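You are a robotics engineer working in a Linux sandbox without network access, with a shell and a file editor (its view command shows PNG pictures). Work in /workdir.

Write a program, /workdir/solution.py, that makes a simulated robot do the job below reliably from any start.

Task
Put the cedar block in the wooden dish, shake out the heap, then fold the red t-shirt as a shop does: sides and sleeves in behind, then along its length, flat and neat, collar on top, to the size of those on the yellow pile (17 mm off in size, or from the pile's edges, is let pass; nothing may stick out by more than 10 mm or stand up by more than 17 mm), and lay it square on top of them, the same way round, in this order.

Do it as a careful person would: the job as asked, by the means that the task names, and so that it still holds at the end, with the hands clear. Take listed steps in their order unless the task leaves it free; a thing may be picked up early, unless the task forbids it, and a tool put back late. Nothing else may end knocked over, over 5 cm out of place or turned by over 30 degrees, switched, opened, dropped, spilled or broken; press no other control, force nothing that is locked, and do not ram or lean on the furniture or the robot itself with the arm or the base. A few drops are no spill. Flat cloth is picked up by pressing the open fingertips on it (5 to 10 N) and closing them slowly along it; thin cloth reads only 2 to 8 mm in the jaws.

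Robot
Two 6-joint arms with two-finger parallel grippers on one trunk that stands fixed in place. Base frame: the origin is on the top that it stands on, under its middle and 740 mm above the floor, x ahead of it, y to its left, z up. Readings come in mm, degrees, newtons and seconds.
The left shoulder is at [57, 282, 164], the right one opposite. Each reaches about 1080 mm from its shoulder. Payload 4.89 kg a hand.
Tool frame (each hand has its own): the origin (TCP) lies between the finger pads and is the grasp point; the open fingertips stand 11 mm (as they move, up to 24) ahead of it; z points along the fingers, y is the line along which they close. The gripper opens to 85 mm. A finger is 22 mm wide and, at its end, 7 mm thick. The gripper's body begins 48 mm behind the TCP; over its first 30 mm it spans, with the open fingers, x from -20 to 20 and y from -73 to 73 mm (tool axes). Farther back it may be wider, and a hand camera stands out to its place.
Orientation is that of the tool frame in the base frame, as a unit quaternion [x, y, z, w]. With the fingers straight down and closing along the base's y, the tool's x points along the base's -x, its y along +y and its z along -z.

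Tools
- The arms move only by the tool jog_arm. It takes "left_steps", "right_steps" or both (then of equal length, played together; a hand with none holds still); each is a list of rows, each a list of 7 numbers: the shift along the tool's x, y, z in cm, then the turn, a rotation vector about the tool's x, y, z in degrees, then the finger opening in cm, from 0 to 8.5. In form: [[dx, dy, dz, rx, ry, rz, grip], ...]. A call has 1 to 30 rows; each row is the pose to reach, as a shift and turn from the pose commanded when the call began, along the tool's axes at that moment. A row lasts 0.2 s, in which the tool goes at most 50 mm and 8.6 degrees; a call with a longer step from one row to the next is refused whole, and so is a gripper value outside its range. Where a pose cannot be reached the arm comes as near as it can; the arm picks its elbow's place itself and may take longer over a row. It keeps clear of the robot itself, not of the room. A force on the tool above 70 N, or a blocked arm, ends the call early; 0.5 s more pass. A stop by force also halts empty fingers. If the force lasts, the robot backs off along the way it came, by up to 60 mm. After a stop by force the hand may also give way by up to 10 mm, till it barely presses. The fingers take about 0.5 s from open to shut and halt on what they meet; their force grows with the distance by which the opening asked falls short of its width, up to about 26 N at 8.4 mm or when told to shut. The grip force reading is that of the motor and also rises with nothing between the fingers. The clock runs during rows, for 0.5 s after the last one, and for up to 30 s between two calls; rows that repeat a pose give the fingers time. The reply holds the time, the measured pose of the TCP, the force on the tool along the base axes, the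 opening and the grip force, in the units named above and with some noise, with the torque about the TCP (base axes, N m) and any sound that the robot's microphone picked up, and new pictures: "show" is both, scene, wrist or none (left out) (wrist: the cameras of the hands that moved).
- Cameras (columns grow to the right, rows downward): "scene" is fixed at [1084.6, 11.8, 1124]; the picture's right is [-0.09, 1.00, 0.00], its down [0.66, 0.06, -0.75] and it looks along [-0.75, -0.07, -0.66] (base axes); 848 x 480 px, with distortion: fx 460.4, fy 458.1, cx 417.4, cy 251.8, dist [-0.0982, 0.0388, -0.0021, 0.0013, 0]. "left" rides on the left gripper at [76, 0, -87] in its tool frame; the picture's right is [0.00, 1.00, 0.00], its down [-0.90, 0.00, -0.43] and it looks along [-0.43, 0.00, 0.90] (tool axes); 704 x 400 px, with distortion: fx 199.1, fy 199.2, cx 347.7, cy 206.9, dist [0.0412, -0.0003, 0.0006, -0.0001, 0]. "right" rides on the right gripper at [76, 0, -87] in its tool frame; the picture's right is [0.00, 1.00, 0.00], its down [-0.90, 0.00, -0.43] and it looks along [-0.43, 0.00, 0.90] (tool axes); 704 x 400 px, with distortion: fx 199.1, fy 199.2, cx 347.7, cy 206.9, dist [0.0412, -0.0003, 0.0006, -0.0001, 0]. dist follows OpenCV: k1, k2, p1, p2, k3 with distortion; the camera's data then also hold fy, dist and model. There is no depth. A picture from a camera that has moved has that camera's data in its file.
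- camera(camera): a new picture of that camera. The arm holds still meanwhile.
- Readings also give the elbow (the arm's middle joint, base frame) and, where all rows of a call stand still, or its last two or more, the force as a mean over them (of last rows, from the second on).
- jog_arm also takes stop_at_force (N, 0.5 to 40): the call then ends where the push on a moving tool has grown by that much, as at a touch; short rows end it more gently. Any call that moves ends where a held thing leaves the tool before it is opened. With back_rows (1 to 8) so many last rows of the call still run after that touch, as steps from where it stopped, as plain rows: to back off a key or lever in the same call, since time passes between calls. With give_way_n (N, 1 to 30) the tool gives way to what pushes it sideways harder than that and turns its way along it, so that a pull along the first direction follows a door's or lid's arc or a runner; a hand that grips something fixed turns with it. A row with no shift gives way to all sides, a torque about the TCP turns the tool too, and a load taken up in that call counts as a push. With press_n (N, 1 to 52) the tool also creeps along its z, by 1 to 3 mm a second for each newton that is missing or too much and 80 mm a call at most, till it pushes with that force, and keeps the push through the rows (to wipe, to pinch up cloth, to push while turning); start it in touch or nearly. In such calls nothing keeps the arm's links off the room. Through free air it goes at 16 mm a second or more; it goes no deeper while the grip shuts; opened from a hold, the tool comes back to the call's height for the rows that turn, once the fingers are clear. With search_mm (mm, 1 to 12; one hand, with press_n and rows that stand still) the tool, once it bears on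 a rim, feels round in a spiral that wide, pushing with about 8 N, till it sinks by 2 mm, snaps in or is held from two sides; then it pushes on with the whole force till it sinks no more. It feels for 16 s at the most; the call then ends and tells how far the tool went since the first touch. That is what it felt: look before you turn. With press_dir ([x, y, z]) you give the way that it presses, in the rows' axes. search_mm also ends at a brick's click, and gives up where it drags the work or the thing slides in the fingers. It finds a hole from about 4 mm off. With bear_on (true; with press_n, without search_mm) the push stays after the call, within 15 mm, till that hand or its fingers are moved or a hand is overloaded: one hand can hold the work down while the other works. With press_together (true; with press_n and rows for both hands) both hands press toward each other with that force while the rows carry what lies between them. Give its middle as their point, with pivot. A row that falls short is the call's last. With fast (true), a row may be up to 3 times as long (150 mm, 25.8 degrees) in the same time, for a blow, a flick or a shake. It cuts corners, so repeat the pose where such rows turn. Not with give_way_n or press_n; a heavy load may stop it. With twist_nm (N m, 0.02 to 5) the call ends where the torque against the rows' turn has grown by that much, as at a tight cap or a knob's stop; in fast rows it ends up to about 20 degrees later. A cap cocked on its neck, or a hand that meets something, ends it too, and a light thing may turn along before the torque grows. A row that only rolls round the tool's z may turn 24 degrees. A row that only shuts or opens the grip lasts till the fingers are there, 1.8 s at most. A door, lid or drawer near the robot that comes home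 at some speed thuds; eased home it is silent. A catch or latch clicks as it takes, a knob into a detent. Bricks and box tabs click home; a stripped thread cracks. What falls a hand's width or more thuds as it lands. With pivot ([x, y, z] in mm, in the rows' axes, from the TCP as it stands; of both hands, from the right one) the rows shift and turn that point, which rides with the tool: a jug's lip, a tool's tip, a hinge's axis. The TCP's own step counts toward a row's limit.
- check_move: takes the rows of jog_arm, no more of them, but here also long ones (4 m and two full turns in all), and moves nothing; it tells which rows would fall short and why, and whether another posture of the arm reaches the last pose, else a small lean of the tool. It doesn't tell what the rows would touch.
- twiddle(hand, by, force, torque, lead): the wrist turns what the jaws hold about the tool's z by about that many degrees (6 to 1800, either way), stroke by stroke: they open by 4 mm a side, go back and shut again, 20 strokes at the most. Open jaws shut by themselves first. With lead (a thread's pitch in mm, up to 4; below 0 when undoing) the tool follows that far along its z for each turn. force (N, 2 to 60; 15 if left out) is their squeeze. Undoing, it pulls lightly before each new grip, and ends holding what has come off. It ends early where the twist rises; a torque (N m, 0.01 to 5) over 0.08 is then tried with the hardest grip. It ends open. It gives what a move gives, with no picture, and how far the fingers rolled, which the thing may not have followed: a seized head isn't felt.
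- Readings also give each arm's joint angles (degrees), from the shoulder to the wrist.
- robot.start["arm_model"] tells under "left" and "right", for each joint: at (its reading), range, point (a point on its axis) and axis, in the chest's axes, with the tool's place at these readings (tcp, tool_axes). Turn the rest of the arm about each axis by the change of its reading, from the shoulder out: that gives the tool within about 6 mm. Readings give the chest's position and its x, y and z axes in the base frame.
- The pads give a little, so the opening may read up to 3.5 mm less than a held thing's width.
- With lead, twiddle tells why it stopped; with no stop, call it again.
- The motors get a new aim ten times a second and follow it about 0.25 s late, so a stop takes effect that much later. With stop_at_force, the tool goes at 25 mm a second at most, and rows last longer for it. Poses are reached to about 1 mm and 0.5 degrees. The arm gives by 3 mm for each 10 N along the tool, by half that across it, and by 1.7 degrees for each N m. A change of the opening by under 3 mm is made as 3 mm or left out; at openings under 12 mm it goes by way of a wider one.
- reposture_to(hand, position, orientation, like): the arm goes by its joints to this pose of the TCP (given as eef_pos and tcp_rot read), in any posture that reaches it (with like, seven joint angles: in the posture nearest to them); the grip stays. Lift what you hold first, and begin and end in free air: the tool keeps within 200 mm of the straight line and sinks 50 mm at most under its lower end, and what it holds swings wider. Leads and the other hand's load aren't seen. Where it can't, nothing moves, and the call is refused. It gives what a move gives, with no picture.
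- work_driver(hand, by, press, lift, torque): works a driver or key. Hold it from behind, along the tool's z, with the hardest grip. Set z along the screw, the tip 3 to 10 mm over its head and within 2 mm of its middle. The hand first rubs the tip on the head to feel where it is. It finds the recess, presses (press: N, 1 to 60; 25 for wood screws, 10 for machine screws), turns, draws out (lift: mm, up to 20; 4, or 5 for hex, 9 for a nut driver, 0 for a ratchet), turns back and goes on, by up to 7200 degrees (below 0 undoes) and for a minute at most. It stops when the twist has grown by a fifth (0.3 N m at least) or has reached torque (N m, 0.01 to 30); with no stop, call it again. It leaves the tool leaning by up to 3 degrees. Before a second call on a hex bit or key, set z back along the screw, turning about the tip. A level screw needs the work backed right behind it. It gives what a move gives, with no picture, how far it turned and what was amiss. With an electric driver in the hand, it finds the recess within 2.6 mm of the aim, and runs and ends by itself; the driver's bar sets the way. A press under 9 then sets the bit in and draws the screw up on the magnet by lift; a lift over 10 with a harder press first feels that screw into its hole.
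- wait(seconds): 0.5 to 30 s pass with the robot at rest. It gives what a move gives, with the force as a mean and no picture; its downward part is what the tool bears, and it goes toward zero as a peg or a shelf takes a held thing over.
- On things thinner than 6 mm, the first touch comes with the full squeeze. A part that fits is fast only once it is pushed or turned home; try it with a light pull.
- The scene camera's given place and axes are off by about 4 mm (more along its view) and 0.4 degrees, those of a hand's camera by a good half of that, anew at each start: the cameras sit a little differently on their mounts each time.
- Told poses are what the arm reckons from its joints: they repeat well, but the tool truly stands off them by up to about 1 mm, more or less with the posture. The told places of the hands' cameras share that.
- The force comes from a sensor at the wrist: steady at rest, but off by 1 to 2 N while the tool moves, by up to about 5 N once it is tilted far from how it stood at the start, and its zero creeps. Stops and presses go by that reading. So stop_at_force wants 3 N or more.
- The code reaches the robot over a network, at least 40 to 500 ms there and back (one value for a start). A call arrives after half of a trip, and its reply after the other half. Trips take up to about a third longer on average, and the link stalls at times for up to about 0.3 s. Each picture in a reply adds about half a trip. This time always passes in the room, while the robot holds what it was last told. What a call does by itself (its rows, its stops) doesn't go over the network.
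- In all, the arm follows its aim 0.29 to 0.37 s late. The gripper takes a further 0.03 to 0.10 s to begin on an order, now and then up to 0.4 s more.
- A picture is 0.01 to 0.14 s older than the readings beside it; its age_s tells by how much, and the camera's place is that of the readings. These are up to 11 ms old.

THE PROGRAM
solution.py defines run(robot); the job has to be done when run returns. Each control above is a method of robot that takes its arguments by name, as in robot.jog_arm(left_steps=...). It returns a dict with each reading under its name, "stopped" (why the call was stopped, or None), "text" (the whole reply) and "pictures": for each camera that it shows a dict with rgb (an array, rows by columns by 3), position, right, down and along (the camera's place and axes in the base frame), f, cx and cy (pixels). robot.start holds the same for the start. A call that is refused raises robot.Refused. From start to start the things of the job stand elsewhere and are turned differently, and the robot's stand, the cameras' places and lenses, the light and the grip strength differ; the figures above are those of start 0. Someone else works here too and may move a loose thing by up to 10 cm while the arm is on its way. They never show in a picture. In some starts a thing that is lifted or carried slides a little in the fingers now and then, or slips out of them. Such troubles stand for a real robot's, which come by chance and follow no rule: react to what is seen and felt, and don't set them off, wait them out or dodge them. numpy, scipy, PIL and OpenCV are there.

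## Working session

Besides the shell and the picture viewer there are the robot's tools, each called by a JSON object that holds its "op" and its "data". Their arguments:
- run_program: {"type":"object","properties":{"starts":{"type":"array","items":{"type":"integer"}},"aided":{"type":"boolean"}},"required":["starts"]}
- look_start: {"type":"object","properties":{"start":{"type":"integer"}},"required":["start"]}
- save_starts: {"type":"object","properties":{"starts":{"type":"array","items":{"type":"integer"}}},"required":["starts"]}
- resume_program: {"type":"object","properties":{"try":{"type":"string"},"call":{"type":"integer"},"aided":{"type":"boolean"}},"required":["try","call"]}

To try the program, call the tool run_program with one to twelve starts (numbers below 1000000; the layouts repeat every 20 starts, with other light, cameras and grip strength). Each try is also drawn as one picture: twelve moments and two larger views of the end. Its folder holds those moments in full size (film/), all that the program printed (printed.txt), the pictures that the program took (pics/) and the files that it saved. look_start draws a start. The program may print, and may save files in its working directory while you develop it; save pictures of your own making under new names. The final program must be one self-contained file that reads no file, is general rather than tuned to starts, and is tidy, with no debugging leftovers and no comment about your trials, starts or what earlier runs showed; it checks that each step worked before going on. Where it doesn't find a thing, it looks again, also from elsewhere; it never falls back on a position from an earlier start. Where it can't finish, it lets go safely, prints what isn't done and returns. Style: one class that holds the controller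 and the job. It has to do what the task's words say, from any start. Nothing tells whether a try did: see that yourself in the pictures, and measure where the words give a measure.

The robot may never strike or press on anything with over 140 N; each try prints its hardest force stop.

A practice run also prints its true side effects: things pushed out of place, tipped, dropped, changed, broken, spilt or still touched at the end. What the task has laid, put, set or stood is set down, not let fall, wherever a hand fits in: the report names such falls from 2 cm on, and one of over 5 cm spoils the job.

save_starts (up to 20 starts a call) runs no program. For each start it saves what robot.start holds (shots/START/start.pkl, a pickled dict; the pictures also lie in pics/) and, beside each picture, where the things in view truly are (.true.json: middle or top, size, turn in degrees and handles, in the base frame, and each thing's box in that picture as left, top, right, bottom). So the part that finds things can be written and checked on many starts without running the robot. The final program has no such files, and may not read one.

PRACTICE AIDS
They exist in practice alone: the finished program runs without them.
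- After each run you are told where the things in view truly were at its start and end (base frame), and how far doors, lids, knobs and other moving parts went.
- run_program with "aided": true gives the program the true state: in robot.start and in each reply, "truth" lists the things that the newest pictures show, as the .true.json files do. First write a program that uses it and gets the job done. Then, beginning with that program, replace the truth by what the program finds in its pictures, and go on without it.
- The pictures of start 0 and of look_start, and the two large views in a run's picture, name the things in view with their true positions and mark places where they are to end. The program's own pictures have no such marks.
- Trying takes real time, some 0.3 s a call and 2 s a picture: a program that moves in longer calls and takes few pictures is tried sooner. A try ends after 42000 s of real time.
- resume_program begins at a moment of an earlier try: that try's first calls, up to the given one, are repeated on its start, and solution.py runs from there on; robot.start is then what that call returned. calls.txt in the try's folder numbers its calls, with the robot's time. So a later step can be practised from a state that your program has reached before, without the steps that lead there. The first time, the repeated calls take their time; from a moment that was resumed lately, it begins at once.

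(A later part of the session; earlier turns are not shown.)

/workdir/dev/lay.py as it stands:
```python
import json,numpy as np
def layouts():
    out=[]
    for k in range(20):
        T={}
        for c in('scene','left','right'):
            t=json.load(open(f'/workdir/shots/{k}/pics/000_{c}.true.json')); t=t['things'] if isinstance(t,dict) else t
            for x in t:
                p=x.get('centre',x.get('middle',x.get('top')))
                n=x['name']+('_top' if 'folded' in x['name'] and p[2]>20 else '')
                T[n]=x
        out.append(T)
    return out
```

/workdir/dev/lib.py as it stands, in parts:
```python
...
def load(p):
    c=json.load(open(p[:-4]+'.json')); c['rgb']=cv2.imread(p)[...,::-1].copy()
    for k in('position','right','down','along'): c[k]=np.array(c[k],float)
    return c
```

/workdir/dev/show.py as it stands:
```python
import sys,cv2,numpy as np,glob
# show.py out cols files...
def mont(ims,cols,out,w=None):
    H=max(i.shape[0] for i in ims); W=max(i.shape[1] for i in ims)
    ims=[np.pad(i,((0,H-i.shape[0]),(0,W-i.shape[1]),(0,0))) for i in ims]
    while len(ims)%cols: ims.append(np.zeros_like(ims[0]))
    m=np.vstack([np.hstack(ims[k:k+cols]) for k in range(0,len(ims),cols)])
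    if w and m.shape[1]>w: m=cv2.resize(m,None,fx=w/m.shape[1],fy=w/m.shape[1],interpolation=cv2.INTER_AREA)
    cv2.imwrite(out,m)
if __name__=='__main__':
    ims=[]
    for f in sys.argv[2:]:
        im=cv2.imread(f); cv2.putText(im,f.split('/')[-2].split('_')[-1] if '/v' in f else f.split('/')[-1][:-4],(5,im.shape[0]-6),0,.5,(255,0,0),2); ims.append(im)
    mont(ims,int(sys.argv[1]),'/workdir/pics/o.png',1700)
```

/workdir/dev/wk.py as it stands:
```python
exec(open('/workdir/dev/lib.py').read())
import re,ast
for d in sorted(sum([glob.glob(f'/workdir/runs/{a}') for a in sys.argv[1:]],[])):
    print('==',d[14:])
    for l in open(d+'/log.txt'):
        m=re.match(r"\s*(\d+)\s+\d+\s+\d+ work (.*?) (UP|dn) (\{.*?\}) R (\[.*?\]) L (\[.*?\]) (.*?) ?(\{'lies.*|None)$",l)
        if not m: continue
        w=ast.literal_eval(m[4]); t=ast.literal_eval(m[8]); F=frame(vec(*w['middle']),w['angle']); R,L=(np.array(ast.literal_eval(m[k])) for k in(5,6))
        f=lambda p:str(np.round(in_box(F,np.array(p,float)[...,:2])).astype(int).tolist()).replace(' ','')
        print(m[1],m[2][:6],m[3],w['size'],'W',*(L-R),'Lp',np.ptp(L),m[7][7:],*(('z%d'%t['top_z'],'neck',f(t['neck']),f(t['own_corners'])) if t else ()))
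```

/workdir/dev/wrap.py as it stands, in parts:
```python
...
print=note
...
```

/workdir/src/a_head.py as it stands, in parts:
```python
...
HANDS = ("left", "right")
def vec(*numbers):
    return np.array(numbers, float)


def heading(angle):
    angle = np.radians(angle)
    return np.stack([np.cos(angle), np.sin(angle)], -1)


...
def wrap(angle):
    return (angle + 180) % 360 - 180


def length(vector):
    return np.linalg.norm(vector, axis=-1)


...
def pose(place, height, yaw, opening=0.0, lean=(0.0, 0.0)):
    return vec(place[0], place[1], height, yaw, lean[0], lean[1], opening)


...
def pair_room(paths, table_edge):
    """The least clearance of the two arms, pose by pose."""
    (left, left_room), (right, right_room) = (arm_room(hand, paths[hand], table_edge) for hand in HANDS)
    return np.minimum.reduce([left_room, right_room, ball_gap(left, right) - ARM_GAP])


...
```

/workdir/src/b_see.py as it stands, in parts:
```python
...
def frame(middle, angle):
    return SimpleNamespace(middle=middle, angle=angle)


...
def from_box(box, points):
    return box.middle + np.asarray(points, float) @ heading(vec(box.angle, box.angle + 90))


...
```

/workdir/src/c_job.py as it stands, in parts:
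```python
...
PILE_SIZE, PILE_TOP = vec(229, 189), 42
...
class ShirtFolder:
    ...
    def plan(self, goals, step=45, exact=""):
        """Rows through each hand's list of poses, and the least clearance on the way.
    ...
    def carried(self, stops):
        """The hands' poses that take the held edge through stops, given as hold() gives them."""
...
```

View /workdir/runs/036_start107/film.png

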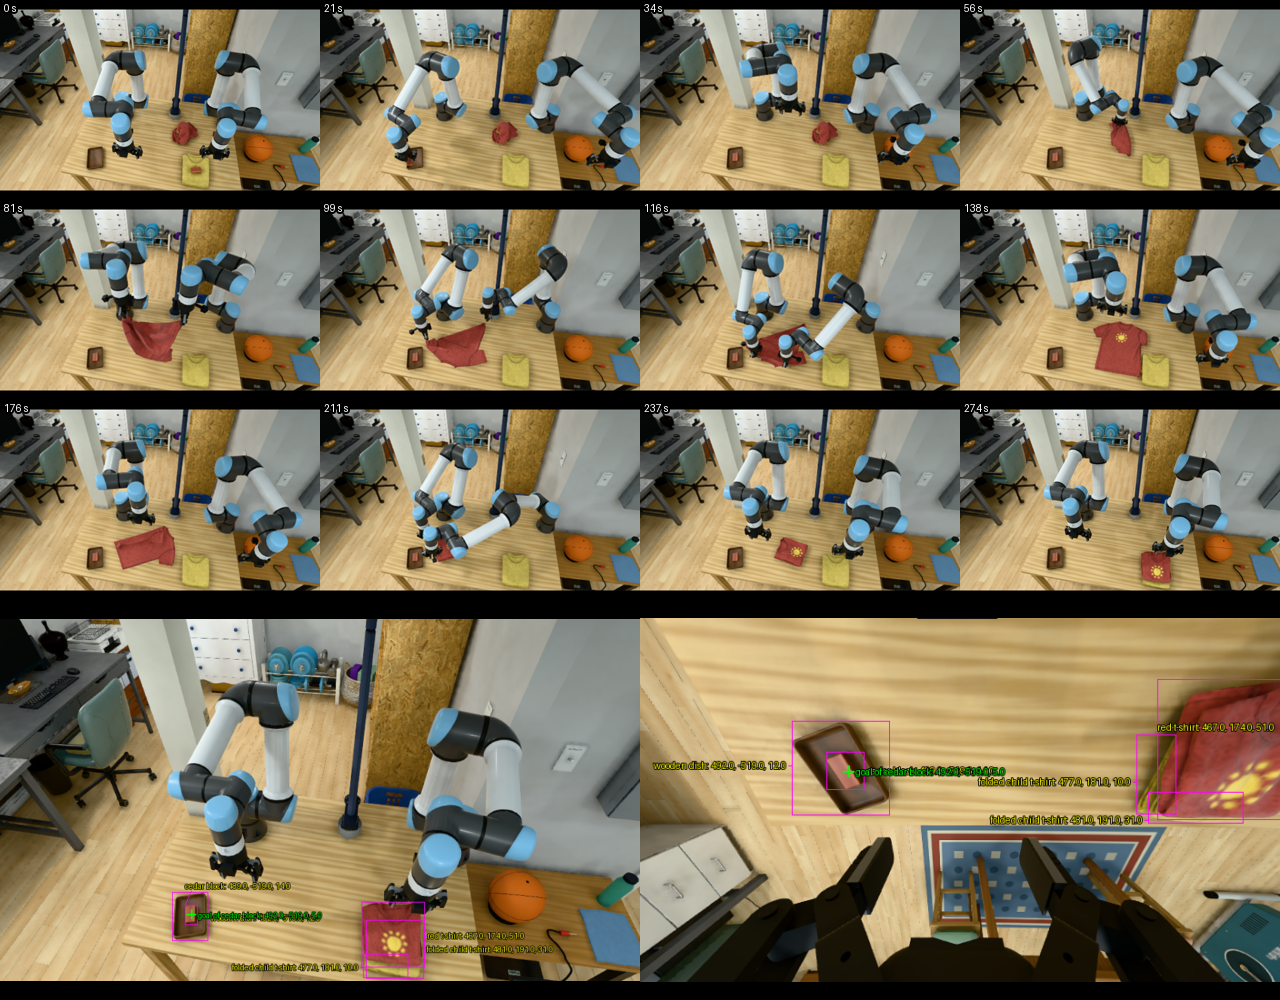

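```bash
cd /workdir && sed -n '57,67p;86,103p;130,204p' dev/exp/foldlib.py | cut -c1-260; ls runs/02[0-7]_start2/v*.jpg | sed 's/runs.//;s/_start2//' | tr '\n' ' '
```

```text
def transfer(J,F,m,land=13,far=34,half=70,drag=25,bite=28):
    q=F.loc(GRID[m]); lo,hi=q[:,0].min(),q[:,0].max(); c=np.median([(q[abs(q[:,0]-u)<4,1].max()+q[abs(q[:,0]-u)<4,1].min())/2 for u in(250,300,350,380)])
    e=np.mean([q[abs(q[:,1]-c-v)<10,0].max() for v in(half,-half)]); e=min(e,hi-10); note('packet',lo,hi,c,e)
    pair=F.at([(e-bite+14,c+half*F.sg),(e-bite+14,c-half*F.sg)]); st,cost=J.stance_for(pair,(0,)); note('stance',_r(st),cost)
    J.pinch(st,-F.a); s=J.hold(); L=e-bite-lo; out=np.r_[-F.a,0,0,0]; Z=vec(0,0,1,0,0)
    P=J.pile; d=heading(P.angle); line=P.angle-90; end=e-bite-(lo+hi)/2
    stop=lambda k,z:np.r_[P.middle+d*k,PILE_TOP+z,line,s[4]]; k0=end-L-drag
    J.carry([s+out*10+Z*50,s+out*60+Z*140,s+out*120+Z*(L+PILE_TOP+50),stop(k0,L+50)]+[stop(k0,L+50)]*3,30)
    note('over pile',dev_state(J)); p=J.picture('left'); dev_save('hang',np.asarray(J.robot.camera(camera='scene')['pictures']['scene']['rgb'])[60:420,300:720,::-1])
    J.carry([stop(k0,L+15)]+[stop(k0+(L+drag)*f,land+(L+15-land)*g) for f,g in((.15,.94),(.35,.8),(.55,.62),(.75,.39),(.9,.17),(1,0),(1,0))],18)
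    sweep(J,d,far)
def onto_pile(J,out,d,end,L,land=13,far=34,drag=25):
    "out: from the hands along the lying packet; d: direction of laying; end: where the hands end, from the pile's middle along d; L: hanging length"
    s=J.hold(); out=np.r_[out,0,0,0]; Z=vec(0,0,1,0,0); P=J.pile; line=P.angle-90
    for h in HANDS: J.at[h]=J.at[h].copy()
    stop=lambda k,z:np.r_[P.middle+d*k,PILE_TOP+z,line,s[4]]; k0=end-L-drag
    J.carry([s+out*10+Z*50,s+out*60+Z*140,s+out*140+Z*(L+PILE_TOP+30),stop(k0,L+45)]+[stop(k0,L+45)]*3,30)
    note('over pile',dev_state(J)); scene(J,'hang')
    J.carry([stop(k0,L+15)]+[stop(k0+(L+drag)*f,land+(L+15-land)*g) for f,g in((.15,.94),(.35,.8),(.55,.62),(.75,.39),(.9,.17),(1,0),(1,0))],18)
    scene(J,'laid'); sweep(J,d,far)
def transfer_z(J,F,m,half=70,bite=30,o=38,**k):
    lo,hi,c,e=measure(F,m,half); e=min(e.mean(),hi-8); pair=F.at([(e-bite+o/2,c+half*F.sg),(e-bite+o/2,c-half*F.sg)])
    st,cost=best_stances(pair[None],.5,J.edge,(0,),(0,12,-12),o); st=dict(zip(HANDS,st[0])); note('stance',_r(st),cost)
    scoop(J,st,-F.a,o=o,**k); s=J.hold(); J.carry([s+np.r_[-F.a*12,60,0,0]],25); scene(J,'lift'); note(ft(J))
    onto_pile(J,-F.a,heading(J.pile.angle),e-bite-(lo+hi)/2,e-bite-lo)
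def transfer_y(J,F,m,half=66,bite=24,o=32):
    lo,hi,c,e=measure(F,m,half); pair=F.at([(lo+bite-o/2,c+half*F.sg),(lo+bite-o/2,c-half*F.sg)])
    st,cost=J.stance_for(pair,(0,)); note('stance',_r(st),cost)
    J.pinch(st,F.a); onto_pile(J,F.a,-heading(J.pile.angle),(hi-lo)/2-bite,hi-lo-bite)
def transfer_y(J,F,m,half=66,bite=24,o=28,s=1):
    lo,hi,c,e=measure(F,m,half); pair=F.at([(lo+bite-o/2,c+half*F.sg*s),(lo+bite-o/2,c-half*F.sg*s)])
    st,cost=best_stances(pair[None],.5,J.edge,(0,),(0,12,-12,24,-24),o); st=dict(zip(HANDS,st[0])); note('stance',_r(st),cost)
    J.pinch(st,F.a); onto_pile(J,F.a,-heading(J.pile.angle)*s,(hi-lo)/2-bite,hi-lo-bite)
def collar_down(J,F,m,fold=200,bite=26,half=70,**k):
    q=F.loc(GRID[m]); mid=lambda us:np.median([(q[abs(q[:,0]-u)<4,1].max()+q[abs(q[:,0]-u)<4,1].min())/2 for u in us]); c0,c1=mid((15,30,60)),mid((340,360,380))
    e=np.mean([q[abs(q[:,1]-c1-v)<4,0].max() for v in(half,-half)]); note('shoulder',e,c0,c1)
    foot=np.array([(e-bite,c1-half),(e-bite,c1+half)],float); fold_over(J,F.at(foot+(bite/2+1,0)),F.at(foot*(-1,1)+(2*fold,c0-c1)),opening=bite+6,**k)
def scene(J,name): dev_save(name,cv2.resize(np.asarray(J.robot.camera(camera='scene')['pictures']['scene']['rgb'])[200:440,280:640,::-1],None,fx=1.5,fy=1.5,interpolation=cv2.INTER_CUBIC)); note(name,truth_all())
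def onto_pile(J,out,d,end,L,land=13,far=34,drag=25,flip=True):
    "out: from the hands along the lying packet; d: direction of laying; end: where the hands end, from the pile's middle along d; L: hanging length"
    s=J.hold(); out=np.r_[out,0,0,0]; Z=vec(0,0,1,0,0); P=J.pile; line=P.angle-90
    stop=lambda k,z:np.r_[P.middle+d*k,PILE_TOP+z,line,s[4]]; k0=end-L-drag
    J.carry([s+out*10+Z*50,s+out*60+Z*140,s+out*140+Z*(L+PILE_TOP+30),stop(k0,L+45)]+[stop(k0,L+45)]*3,30)
    note('over pile',dev_state(J)); scene(J,'hang')
    J.carry([stop(k0,L+15)]+[stop(k0+(L+drag)*f,land+(L+15-land)*g) for f,g in((.15,.94),(.35,.8),(.55,.62),(.75,.39),(.9,.17),(1,0),(1,0))],18)
    scene(J,'laid')
    if flip: sweep(J,d,far)
    else:
        hands,J.holding=J.holding,(); note('release',dev_state(J))
        J.move({h:[changed(J.at[h],0,d*k,op) for k,op in((4,14),(9,24),(16,38),(16,38))]+[changed(J.at[h],50,d*20,38)] for h in hands},30)
def transfer_v(J,F,m,half=70,bite=30,o=36,s=1,**k):
    lo,hi,c,e=measure(F,m,half); e=min(e.mean(),hi-6); pair=F.at([(e-bite+o/2,c+half*F.sg*s),(e-bite+o/2,c-half*F.sg*s)])
    st,cost=best_stances(pair[None],.5,J.edge,(0,),(0,12,-12),o); st=dict(zip(HANDS,st[0])); note('stance',_r(st),cost)
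    scoop(J,st,-F.a,o=o,**k); q=J.hold(); J.carry([q+np.r_[-F.a*12,60,0,0]],25); scene(J,'lift'); note(ft(J))
    onto_pile(J,-F.a,-heading(J.pile.angle)*s,e-bite-(lo+hi)/2,e-bite-lo,flip=False,land=12)
def transfer_v(J,F,m,half=70,bite=56,o=44,s=1,z=1.5):
    lo,hi,c,e=measure(F,m,half); e=min(e.mean(),hi-8); pair=F.at([(e-bite+o/2,c+half*F.sg*s),(e-bite+o/2,c-half*F.sg*s)])
    st,cost=best_stances(pair[None],z,J.edge,(0,),(0,12,-12),o); st=dict(zip(HANDS,st[0])); note('stance',_r(st),cost)
    J.pinch(st,-F.a); q=J.hold(); J.carry([q+np.r_[-F.a*12,60,0,0]],25); scene(J,'lift'); note(ft(J))
    onto_pile(J,-F.a,-heading(J.pile.angle)*s,e-bite-(lo+hi)/2,e-bite-lo,flip=False,land=12)
def pinch2(J,stance,drift=(0,0),z=0):
    J.travel({**{hand: ASIDE[hand] for hand in HANDS}, **{h: changed(p, HOVER+z) for h, p in stance.items()}}, "end")
    o=max(p[6] for p in stance.values()); steps=[(12,o),(6,o),(2,o),(0,o),(0,o)]+[(0,g) for g in np.linspace(o,13,round((o-13)/9)+1)[1:]]+[(0,0),(0,0)]
    J.move({h:[changed(g,rise,np.array(drift)*(o-max(op,4))/2,op) for rise,op in steps] for h,g in stance.items()},exact='all'); J.holding=tuple(stance); note('pinched',dev_state(J)); J.check_grip()
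def scoop(J,st,ways,h=5,o=32,probe=False,z0=0):
    def at(k,gap,rise,op=None):
        t=np.arcsin(h/(max(gap,16)+7)); p=changed(st[k],rise+z0-.5+(gap/2+7)*np.sin(t),ways[k]*(o-gap)/2,gap if op is None else op); p[4:6]-=ways[k]*np.degrees(t); return p
    J.travel({k:at(k,o,HOVER+8) for k in st},'end')
    rows=[[(o,18),(o,12),(o,8),(o,8)],[(o,4),(o,2),(o,2)],[(o,0),(o,0)],[(o-6,0),(o-12,0),(o-12,0)],[(13,0),(13,0)],[(10,1,0),(10,1,0)]]
    for r in rows if probe else [sum(rows,[])]:
        J.play(J.plan({k:[at(k,*q) for q in r] for k in st},exact='all')[0],0); note(r[-1],ft(J))
    J.holding=tuple(st); J.check_grip()
def transfer_s(J,F,m,back=58,bite=24,o=32,s=1,land=9,drag=25,**k):
    lo,hi,c,e=measure(F,m); q=F.loc(GRID[m]); u=hi-back; v=q[abs(q[:,0]-u)<11,1]; v0,v1=v.min(),v.max()
    pair=F.at([(u,v1-bite+o/2),(u,v0+bite-o/2)][::F.sg*s]); inward=unit(pair[1]-pair[0]); ways={'left':inward,'right':-inward}
    st,cost=best_stances(pair[None],.5,J.edge,(90,-90),(0,12,-12),o); st=dict(zip(HANDS,st[0])); note('stance',_r(st),cost,u,v0,v1)
    scoop(J,st,ways,o=o,**k); q=J.hold(); J.carry([q+np.r_[-F.a*12,60,0,4]],25); scene(J,'lift'); note(ft(J))
    d=-heading(J.pile.angle)*s; end=u-(lo+hi)/2; L=u-lo
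    s=J.hold(); out=np.r_[-F.a,0,0,0]; Z=vec(0,0,1,0,0); P=J.pile; line=P.angle-90
    stop=lambda k,z:np.r_[P.middle+d*k,PILE_TOP+z,line,s[4]]; k0=end-L-drag
    J.carry([s+out*50+Z*80,s+out*120+Z*(L+PILE_TOP-20),stop(k0,L+45)]+[stop(k0,L+45)]*3,30)
    note('over pile',dev_state(J)); scene(J,'hang')
    J.carry([stop(k0,L+15)]+[stop(k0+(L+drag)*f,land+(L+15-land)*g) for f,g in((.15,.94),(.35,.8),(.55,.62),(.75,.39),(.9,.17),(1,0),(1,0))],18)
    scene(J,'laid'); hands,J.holding=J.holding,(); note('release',dev_state(J)); w={'left':heading(line),'right':-heading(line)}
    J.move({h:[changed(J.at[h],0,w[h]*k,op) for k,op in((4,14),(9,24),(14,34),(14,34))]+[changed(J.at[h],50,w[h]*18,34)] for h in hands},30)
def packet_frame(m,a):
    "frame with u=200 at the fold end, v=0 at the side, sg=1"
    b=rectangle(m); ang=b.angle+90*np.round(wrap(a-b.angle)/90); pts=border(m)
    for _ in range(3):
        q=(pts-b.middle)@np.stack([heading(ang),heading(ang+90)],1); ks=[]
        for s in(1,-1):
            k=(abs(q[:,0]+10)<75)&(q[:,1]*s>60); ks.append(np.polyfit(q[k,0],q[k,1],1)[0])
        ang+=np.degrees(np.mean(ks))
    k=(abs(q[:,1])<65)&(q[:,0]<0); u0=np.median(q[k,0]); k=(abs(q[:,0])<70)&(q[:,1]<-60); v0=np.median(q[k,1])
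    return Fr(b.middle+heading(ang)*(u0-200)+heading(ang+90)*v0,heading(ang),1)
def transfer_t(J,F,m,stops,half=68,bite=26,o=30,land=11):
    lo,hi,c,e=measure(F,m,half); lo=200; pair=F.at([(lo+bite-o/2,c-half*F.sg),(lo+bite-o/2,c+half*F.sg)])
    st,cost=best_stances(pair[None],1,J.edge,(0,),(0,12,-12,24,-24),o); st=dict(zip(HANDS,st[0])); note('stance',_r(st),cost)
    J.pinch(st,F.a); s=J.hold(); P=J.pile; d=-heading(P.angle); line=P.angle-90; end=(hi-lo)/2-bite
    for k,part in enumerate(stops):
        J.carry([np.r_[P.middle+d*(end+a)+leftward(d)*b,z,line+t,s[4]] for a,b,z,t in part],20); scene(J,'drag%d'%k)
    J.carry([np.r_[P.middle+d*end,PILE_TOP+land,line,s[4]]],15)
    hands,J.holding=J.holding,(); note('release',dev_state(J))
    J.move({h:[changed(J.at[h],0,d*k,op) for k,op in((4,14),(9,24),(14,34),(14,34))]+[changed(J.at[h],50,d*18,34)] for h in hands},30)
020/v011_side1.jpg 020/v017_side2.jpg 020/v025_half.jpg 020/v033_hang.jpg 020/v037_final.jpg 020/v039_finals.jpg 021/v002_side2.jpg 021/v010_half.jpg 022/v002_side2.jpg 022/v010_half.jpg 022/v016_hang.jpg 022/v018_laid.jpg 022/v021_final.jpg 022/v023_finals.jpg 023/v002_side2.jpg 023/v011_half.jpg 024/v002_half.jpg 024/v007_lift.jpg 024/v010_hang.jpg 024/v012_laid.jpg 024/v015_final.jpg 024/v017_finals.jpg 025/v002_half.jpg 026/v006_moved.jpg 026/v008_half.jpg 026/v017_lift.jpg 026/v019_hang.jpg 026/v021_laid.jpg 026/v024_final.jpg 026/v026_finals.jpg 027/v002_half.jpg 027/v007_drag0.jpg 027/v009_drag1.jpg 027/v011_drag2.jpg 027/v013_drag3.jpg 027/v017_final.jpg 027/v019_finals.jpg 
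```

```bash
cd /workdir/runs && python3 ../dev/show.py 5 022_start2/v010* 022_start2/v016* 022_start2/v018* 022_start2/v021* 020_start2/v037* 024_start2/v002* 024_start2/v007* 024_start2/v010* 024_start2/v012* 024_start2/v015* 026_start2/v008* 026_start2/v017* 026_start2/v019* 026_start2/v021* 026_start2/v024* 027_start2/v007* 027_start2/v009* 027_start2/v011* 027_start2/v013* 027_start2/v017*
```

```text
(no output)
```

View /workdir/pics/o.png

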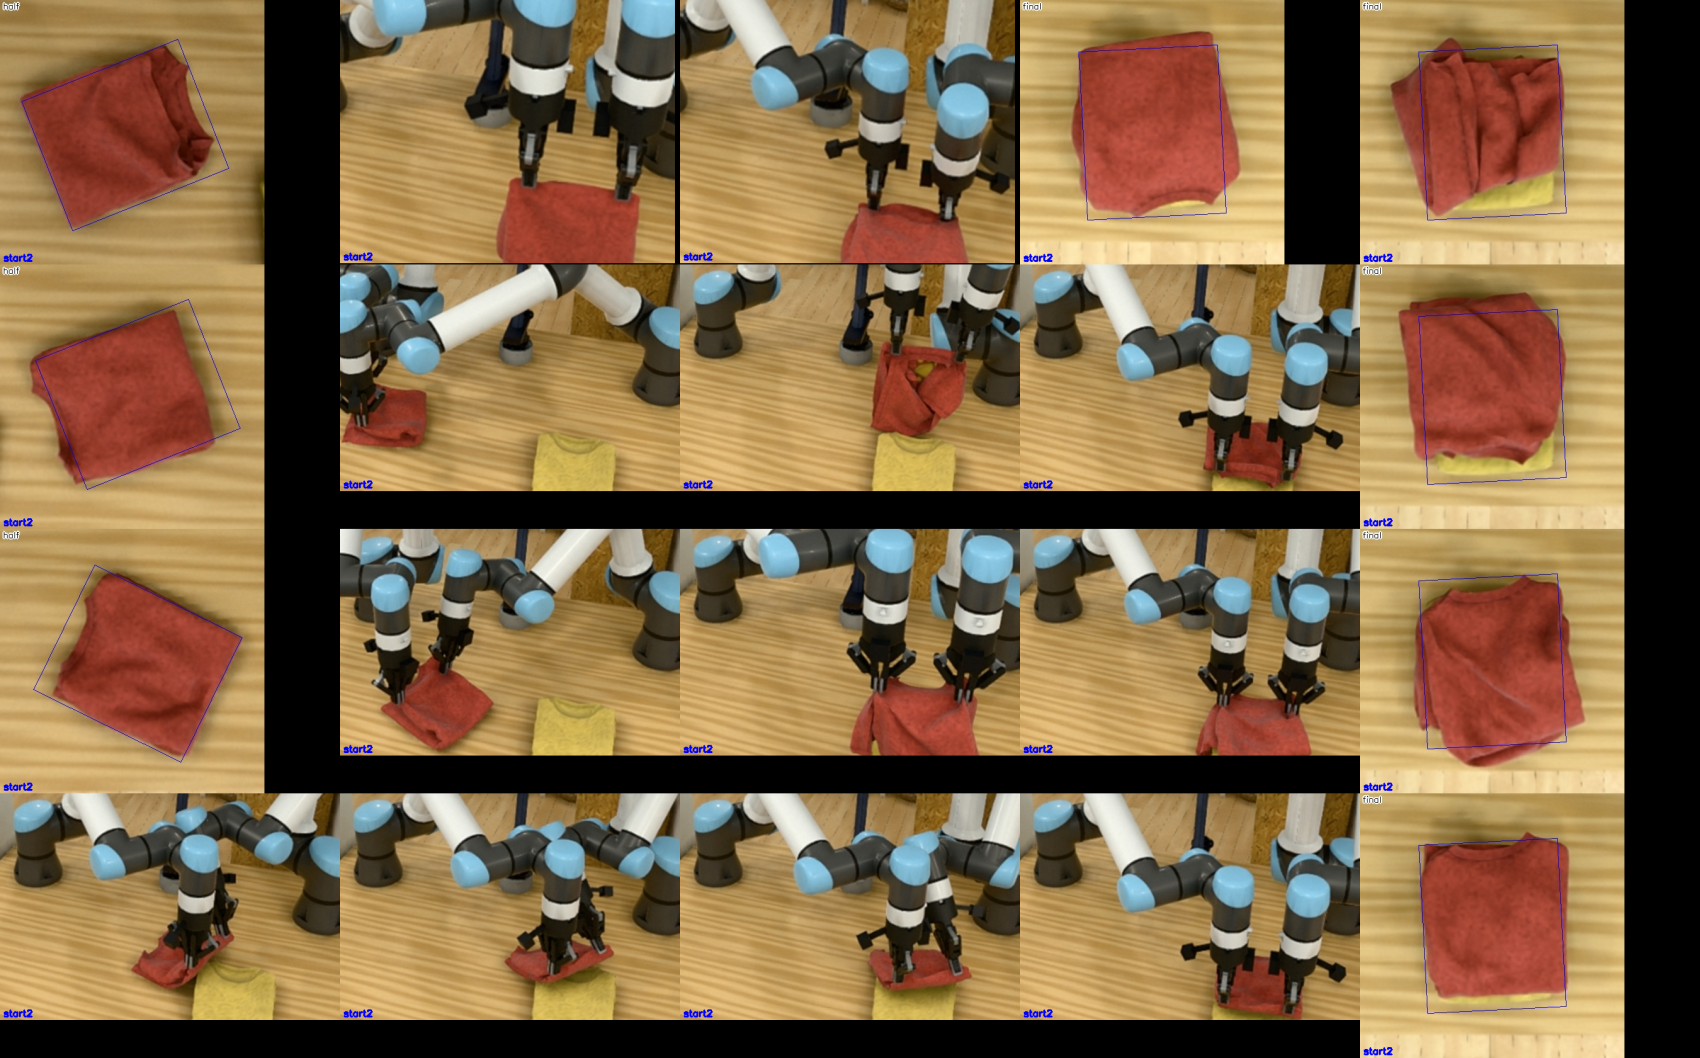

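```bash
cd /workdir && cat dev/dry.py dev/lib.py dev/alldry.sh dev/exp/d3.py dev/last.sh dev/ed.py; nproc; python3 -c "
import json
for s in range(20):
    t=json.load(open(f'shots/{s}/pics/000_scene.true.json'))['things']
    print(s,[(x['centre'][:2],x['yaw']) for x in t if x['name'].startswith('folded')],[x['top'][:2] for x in t if 'dish' in x['name']])"
```

```text
# kinematic dry run of solution.py with made-up cloth: dry.py layout seed
import sys,os,pickle,numpy as np,importlib.util,time
from scipy.spatial.transform import Rotation as Rot
sys.path.insert(0,'/workdir/dev'); from lay import layouts
EDGE={6:470,10:470,14:524,15:520,19:570}; L=layouts()
class R:
    class Refused(Exception): pass
    def __init__(s,k,m):
        s.st={a:b for a,b in pickle.load(open(f'/workdir/shots/{k}/start.pkl','rb')).items() if a not in('pictures',)}; s.st['text']=''; s.start=dict(s.st); s.m=m
    def camera(s,camera): return dict(s.st,pictures={camera:None})
    def wait(s,seconds): return dict(s.st)
    def jog_arm(s,left_steps=None,right_steps=None,fast=False,stop_at_force=None,**k):
        s.st['stopped']=None
        for h,rows in (('left',left_steps),('right',right_steps)):
            if not rows: continue
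            assert len(rows)<=30
            a=np.array([[0]*7]+rows); m=3 if fast else 1
            assert np.linalg.norm(np.diff(a[:,:3],axis=0),axis=1).max()<=5*m and a[:,6].min()>=0 and a[:,6].max()<=8.5
            Q=Rot.from_rotvec(a[:,3:6],degrees=True); assert np.degrees((Q[:-1].inv()*Q[1:]).magnitude()).max()<=8.6*m
            i=-1
            if stop_at_force and left_steps and right_steps: i=min(len(rows),1); s.st['stopped']='touch'
            R0=Rot.from_quat(s.st[h+'_tcp_rot']); s.st[h+'_eef_pos']=list(s.st[h+'_eef_pos']+R0.apply(a[i,:3]*10)); s.st[h+'_tcp_rot']=list((R0*Q[i]).as_quat())
            s.st[h+'_opening']=a[i,6]*10 or (3 if s.m.DEV.step!='move_block' else 35)
            y=s.m.DEV.job.at[h][3]; s.st[h+'_joint angles']=[0]*6+[y if h=='left' else -y]
        s.st['time_s']+=.2*len(left_steps or right_steps)+.5
        return dict(s.st)
def dry(k,seed):
    os.makedirs(f'/tmp/dry{k}',exist_ok=True); os.chdir(f'/tmp/dry{k}'); sp=importlib.util.spec_from_file_location('sol','/workdir/solution.py'); m=importlib.util.module_from_spec(sp); sp.loader.exec_module(m)
    m.DEV.quiet=True; m.DEV.step=''; T=L[k]; rng=np.random.default_rng(seed); C=m.ShirtFolder; vec=m.vec; NS=m.SimpleNamespace
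    def box(c,a,size):
        b=NS(middle=vec(*c[:2]),angle=a,size=size); b.mask=(abs(m.in_box(b,m.GRID))<size/2).all(-1); return b
    p,d,b=T['folded child t-shirt_top'],T['wooden dish'],T['cedar block']; W=NS(block=box(b['centre'],b['yaw'],m.BLOCK_SIZE),up=False); W.block.floor=42
    m.relief=lambda *a:np.zeros(5)
    m.front_edge=lambda a,b:EDGE.get(k,624)
    C.find_pile=lambda J,_:box(p['centre'],p['yaw']+90,m.PILE_SIZE); C.find_dish=lambda J,_:box(d.get('top',d.get('centre')),d['yaw']+90,m.DISH_SIZE); C.find_block=lambda J,_:W.block
    m.hook('move_block',after=lambda J,r:setattr(W.block,'floor',m.DISH_FLOOR))
    c=vec(*T['red t-shirt']['centre'][:2]); W.poly=c+np.array([(55,-74),(40,-20),(100,0),(10,110),(-100,10),(-20,-60)]); W.motif=None
    def cloth(J,_,height=3):
        mask=m.painted(W.poly); col=np.zeros(m.GRID.shape[:2]+(3,))
        if W.motif is not None: col[m.length(m.GRID-W.motif)<25,1]=1
        s=m.read_shirt(col,mask); s.middle=m.GRID[mask].mean(0); s.whole=True; m.DEV.cloth=s; m.DEV.level=height; m.note('cloth',m.dev_shirt(s)); return s
    C.find_cloth=cloth
    def pinched(J,r,st,*a,**kw):
        if m.DEV.step=='relay':
            s=m.DEV.cloth; W.v=(st['left'][:2]-st['right'][:2])@m.leftward(m.heading(np.degrees(s.fit[2])))
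    m.hook('pinch',after=pinched)
    def laid(J,F,outline,held=None,later=()):
        W.poly=m.from_box(F,outline); up=W.motif is not None; W.motif=None
        if m.DEV.step=='open_up':
            fit=m.rigid(m.from_box(F,(180,0)),F.angle+rng.choice([0,180,45,135,90,270])+rng.normal(0,15)); W.poly=m.placed(fit,np.vstack([m.SHIRT[:4],[(330,0)],m.SHIRT[-4:]])); W.motif=m.placed(fit,m.MOTIF) if rng.random()<.5 else None
        if m.DEV.step=='relay' and up!=((W.v>0)==(held is m.BY_TOP)): W.motif=m.from_box(F,m.MOTIF)
    m.hook('lay',after=laid); m.W=W
    def rect(J,L,up):
        W.poly=m.from_box(J.work,np.array([(1,1),(1,-1),(-1,-1),(-1,1)])*vec(L,184)/2); W.motif=J.work.middle if up else None
    m.hook('second_side',after=lambda J,r,w:rect(J,424,0))
    for n in('collar_down','tow','stack'): m.hook(n,after=lambda J,r,*a:rect(J,226,1))
    print(k,end=' '); m.run(R(k,m)); t=open('log.txt').read().split('\n')
    print('   ',[l.split('== ')[1][:4] for l in t if '== ' in l],[l.split('lay at ')[1] for l in t if 'lay at' in l][-2:],[l.split()[4] for l in t if ' room ' in l and 'setback' not in l],[l[15:] for l in t if 'setback' in l or 'done' in l][:4])
if __name__=='__main__':
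    for k in eval(sys.argv[1]): dry(k,int(sys.argv[2])*100+k)
import sys,time,json,pickle,glob,os; sys.path.insert(0,'/workdir/dev')
for _f in sorted(glob.glob('/workdir/src/[a-c]_*.py')): exec(compile(open(_f).read(),_f,'exec'))
exec(open('/workdir/dev/draw.py').read())
from show import mont
def load(p):
    c=json.load(open(p[:-4]+'.json')); c['rgb']=cv2.imread(p)[...,::-1].copy()
    for k in('position','right','down','along'): c[k]=np.array(c[k],float)
    return c
cd /workdir; python3 dev/build.py all; (timeout 560 python3 dev/dry.py "range(0,20,2)" ${1:-0} > /tmp/d0.txt 2>&1 &  timeout 560 python3 dev/dry.py "range(1,20,2)" ${1:-0} > /tmp/d1.txt 2>&1; wait); cat /tmp/d0.txt /tmp/d1.txt | tr -d "'," | paste - - | sed 's/move.*firs//' | cut -c1-200
def experiment(J):
    setup2(J); sh=J.find_cloth(J.picture('right')); vf=84
    pair=placed(sh.fit,[(384,-91),(16,-79)]); st,c=J.stance_for(pair,(0,)); note('stance',_r(st),c)
    J.pinch(st); w0=J.hold()[4]; J.hang(380,w0+6)
    cloth=np.array([(0,-203),(233,-203),(233,53),(326,115),(221,187),(85,231),(0,202)],float)
    both=lambda p:[p,p[::-1]]
    J.lay(cloth,[[[(15,193),(155,193)]],both([(15,-189),(155,-189)]),both([(219,-189),(307,109)]),both([(139,-189),(51,109)])])
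    L,R=J.ends; a=unit(L-R); F=Fr(R-a*16,a,-1)
    m,F=snap(J,'side1',F,(210,150),fix=(20,370),h=420)
    second_side(J,F,m,land=(8,11)); m,F=snap(J,'side2',F,(210,95),fix=(20,370))
    hem_up(J,F,m,land=(13,13)); m,F=snap(J,'half',F,(320,95),h=300,z=12,box=(205,434,189))
    transfer(J,F,m); final(J)
cd /workdir; n=${1:-$(ls runs | tail -1 | cut -c1-3)}; date +%T; grep -hv ' work \|find_' runs/${n}_*/log.txt | cut -c1-230; python3 dev/wk.py "$n*"; python3 dev/show.py 5 runs/${n}_*/v*
class Ed:
    def __init__(s,p): s.p='/workdir/'+p; s.s=open(s.p).read()
    def __call__(s,a,b):
        assert s.s.count(a)==1,(s.s.count(a),a)
        s.s=s.s.replace(a,b); open(s.p,'w').write(s.s)
    def func(s,name,new,indent='    '):
        import re
        i=s.s.index('\n'+indent+'def '+name+'(')+1
        m=re.search(r'\n\n+(?='+indent+r'[^ \n]|[^ \n])',s.s[i:]); j=i+m.start()+1 if m else len(s.s)
        s.s=s.s[:i]+new.strip('\n')+'\n'+s.s[j:] if new.strip() else s.s[:i]+s.s[j:].lstrip('\n'); open(s.p,'w').write(s.s)
A,B,C=Ed('src/a_head.py'),Ed('src/b_see.py'),Ed('src/c_job.py')
2
0 [([471.0, 262.0], 80.0), ([474.0, 265.0], 78.0)] [[442.0, -495.0]]
1 [([417.0, 155.0], 95.0), ([419.0, 158.0], 93.0)] [[473.0, -518.0]]
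2 [([453.0, 229.0], 93.0), ([455.0, 232.0], 91.0)] [[490.0, -513.0]]Traceback (most recent call last):
  File "<string>", line 5, in <module>
    print(s,[(x['centre'][:2],x['yaw']) for x in t if x['name'].startswith('folded')],[x['top'][:2] for x in t if 'dish' in x['name']])
                                                                                       ~^^^^^^^
KeyError: 'top'
```

```bash
cd /workdir && cat > dev/feas3.py <<'E'
exec(open('/workdir/dev/lib.py').read())
from lay import layouts
L=layouts(); EDGE={6:470,10:470,14:524,15:520,19:570}
def job(k):
    J=ShirtFolder.__new__(ShirtFolder); J.edge=EDGE.get(k,624); p=L[k]['folded child t-shirt_top']; J.pile=SimpleNamespace(middle=vec(*p['centre'][:2]),angle=p['yaw']+90,size=PILE_SIZE); J.holding=HANDS; return J
def room(J,route):
    goal=frame(J.pile.middle,wrap(J.pile.angle+180)); end=frame(from_box(goal,(92,0)),goal.angle)
    st=[np.r_[from_box(end,s[:2]),s[2],90+goal.angle+s[3],136] for s in route]; s=st[0]
    J.at={h:pose(s[:2]+g*68*heading(s[3]),s[2],s[3]-180*(h=='left')) for h,g in zip(HANDS,(1,-1))}
    paths,r=J.plan(J.carried(st[1:]),20); return pair_room(paths,J.edge)[3:].min(),max(length(p[:,4:6]).max() for p in paths.values())
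def byT(T): return np.array([(*(vec(x,y)+165*heading(a)),z,a) for x,y,z,a in T])
if __name__=='__main__':
  for k in eval(sys.argv[1]):
    J=job(k); o=[]
    for xT in(-310,-280):
      for th in(75,50,25,0):
        r,l=room(J,byT([(xT+60,-400,30,90),(xT-10,-160,85,min(th+25,90)),(xT,-30,85,th),(xT+5,0,85,th/2),(xT+15,8,85,0),(-165,0,53,0)])); o.append('%4.0f/%2.0f'%(r,l))
    print('%2d'%k,J.pile.middle,'%4d'%wrap(J.pile.angle+180),*o,flush=True)
E
(python3 dev/feas3.py "range(10)" > /tmp/a & python3 dev/feas3.py "range(10,20)" > /tmp/b; wait); cat /tmp/a /tmp/b
```

```text
 0 [471. 262.]  -10  -19/54   -3/51    7/39   13/29   -2/50   10/40    9/29   17/18
 1 [417. 155.]    5  -25/57  -10/56   19/36   19/11  -11/57    4/56   17/32   21/11
 2 [453. 229.]    3  -26/51   10/55    8/39   17/18   -8/53   11/49    5/33   20/10
 3 [464. 272.]   10  -30/53    9/53    8/37   17/18  -14/56    9/45   12/34   16/11
 4 [421. 212.]   -1  -34/56   -5/55    5/44   19/25  -20/56    7/55   10/39   18/18
 5 [475. 232.]    3  -14/51   13/53    3/33   17/ 8   -4/54   12/45   15/29   24/10
 6 [296. 211.]   33   -3/50   11/50   15/47   15/20    5/55   13/54   18/44   16/18
 7 [474. 178.]   -1   -3/56   10/51   20/29   26/ 8    4/51    8/43   16/18   25/10
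 8 [450. 224.]  -30  -27/51  -29/49   -7/54   -5/46  -11/53   -7/56    3/50    8/36
 9 [441. 285.]   21  -40/57   -7/55    9/40   16/21  -33/57    2/48    2/37   17/16
10 [302. 320.]   21  -65/56  -57/56  -18/56   13/36  -65/56  -55/56  -11/55   12/22
11 [449. 255.]    3  -29/54    4/55   12/44   17/19  -21/53   12/45    8/31   15/11
12 [446. 238.]    6  -28/54    8/55    8/44   18/18  -16/51   11/50    4/33   15/10
13 [445. 151.]  -17   -7/54    6/51   13/33   19/ 8    4/51    6/45   18/25   26/ 0
14 [312. 278.]   -9 -107/56  -70/56  -25/57  -22/41  -85/55  -70/57   -9/56   -7/39
15 [331. 200.]    8  -50/53  -32/55    4/39   15/16  -50/55  -11/55   14/36   21/10
16 [418. 292.]   -1  -61/54  -22/53    1/50    7/39  -46/54   -4/55    3/40   14/30
17 [410. 300.]  -17  -62/57  -58/55  -50/51  -54/47  -44/54  -39/53  -34/43  -14/55
18 [434. 303.]   28  -55/57  -11/53    9/40   12/21  -43/57    0/51    9/37   14/18
19 [396. 114.]    7  -22/55   13/55   14/18   22/11  -12/56   14/55    8/15   19/15
```

```bash
cd /workdir && f=""; for s in 100 101 103 113; do f="$f $(ls runs/036_start$s/v*work.jpg | head -3)"; case $s in 100|103) f="$f $(ls runs/036_start$s/v*work.jpg | tail -2)";; 101) f="$f $(ls runs/036_start$s/v*work.jpg | tail -3 | head -2)";; *) f="$f $(ls runs/036_start$s/v*work.jpg | tail -2)";; esac; done; python3 dev/show.py 5 $f; python3 dev/wk.py '033*' '034*' '028_start8'
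```

```text
== 028_start8
70 one si dn [442, 237] W 223 225 229 236 285 325 305 220 Lp 5  z21 neck [207,22] [[-218,-97],[-202,38],[141,-23],[112,-216]]
77 strip dn [440, 177] W 175 176 175 178 177 176 179 179 Lp 3  z25 neck [206,-9] [[-214,-56],[-199,5],[134,-48],[114,49]]
90 strip dn [436, 179] W 178 178 176 179 178 178 182 181 Lp 4  z25 neck [206,-5] [[-213,-56],[-198,6],[138,-51],[114,48]]
103 strip dn [436, 179] W 179 179 176 179 178 179 183 178 Lp 4  z25 neck [207,-6] [[-212,-56],[-197,5],[139,-52],[115,47]]
113 packet UP [216, 186] W 183 184 185 185 188 187 185 187 Lp 1  z58 neck [-75,-12] [[-85,-57],[-78,4],[-24,-50],[-14,26]]
124 packet UP [217, 190] W 193 194 194 191 190 187 185 183 Lp 6 5.9 off [5.3, -1.9] turn 0.3 out 6.9 z73 neck [-103,-1] [[-108,-78],[-94,2],[-39,-53],[-31,26]]
== 033_start8
2 packet UP [225, 178] W 175 178 176 177 178 180 182 184 Lp 4  z36 neck [-95,-9] [[-83,-44],[-76,2],[-44,-51],[3,42]]
12 packet UP [219, 185] W 184 186 183 185 186 184 182 178 Lp 3 9.8 off [5.6, -4.8] turn 2.5 out 7.6 z72 neck [-104,-7] [[-101,-49],[-92,2],[-52,-50],[-13,47]]
32 packet UP [220, 185] W 185 186 184 186 186 184 181 178 Lp 3 10.1 off [6.0, -4.7] turn 2.4 out 7.9 z70 neck [-104,-8] [[-101,-49],[-92,2],[-52,-50],[-13,47]]
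== 034_start8
2 one si dn [441, 237] W 221 225 229 235 286 324 304 221 Lp 4  z21 neck [207,22] [[-218,-97],[-202,38],[141,-23],[112,-216]]
8 None dn [432, 179] W 164 168 172 176 181 183 187 191 Lp 12  z24 neck [204,-2] [[-209,-32],[-202,1],[140,-44],[122,38]]
16 packet UP [220, 180] W 183 181 178 180 181 182 186 184 Lp 5  z43 neck [-97,-11] [[-74,-39],[-76,-6],[-36,-42],[-17,-32]]
26 packet UP [218, 188] W 195 191 188 189 188 188 188 183 Lp 4 7.5 off [4.4, -3.9] turn 1.8 out 13.1 z78 neck [-107,-5] [[-94,-53],[-92,-5],[-49,-42],[-34,-43]]
```

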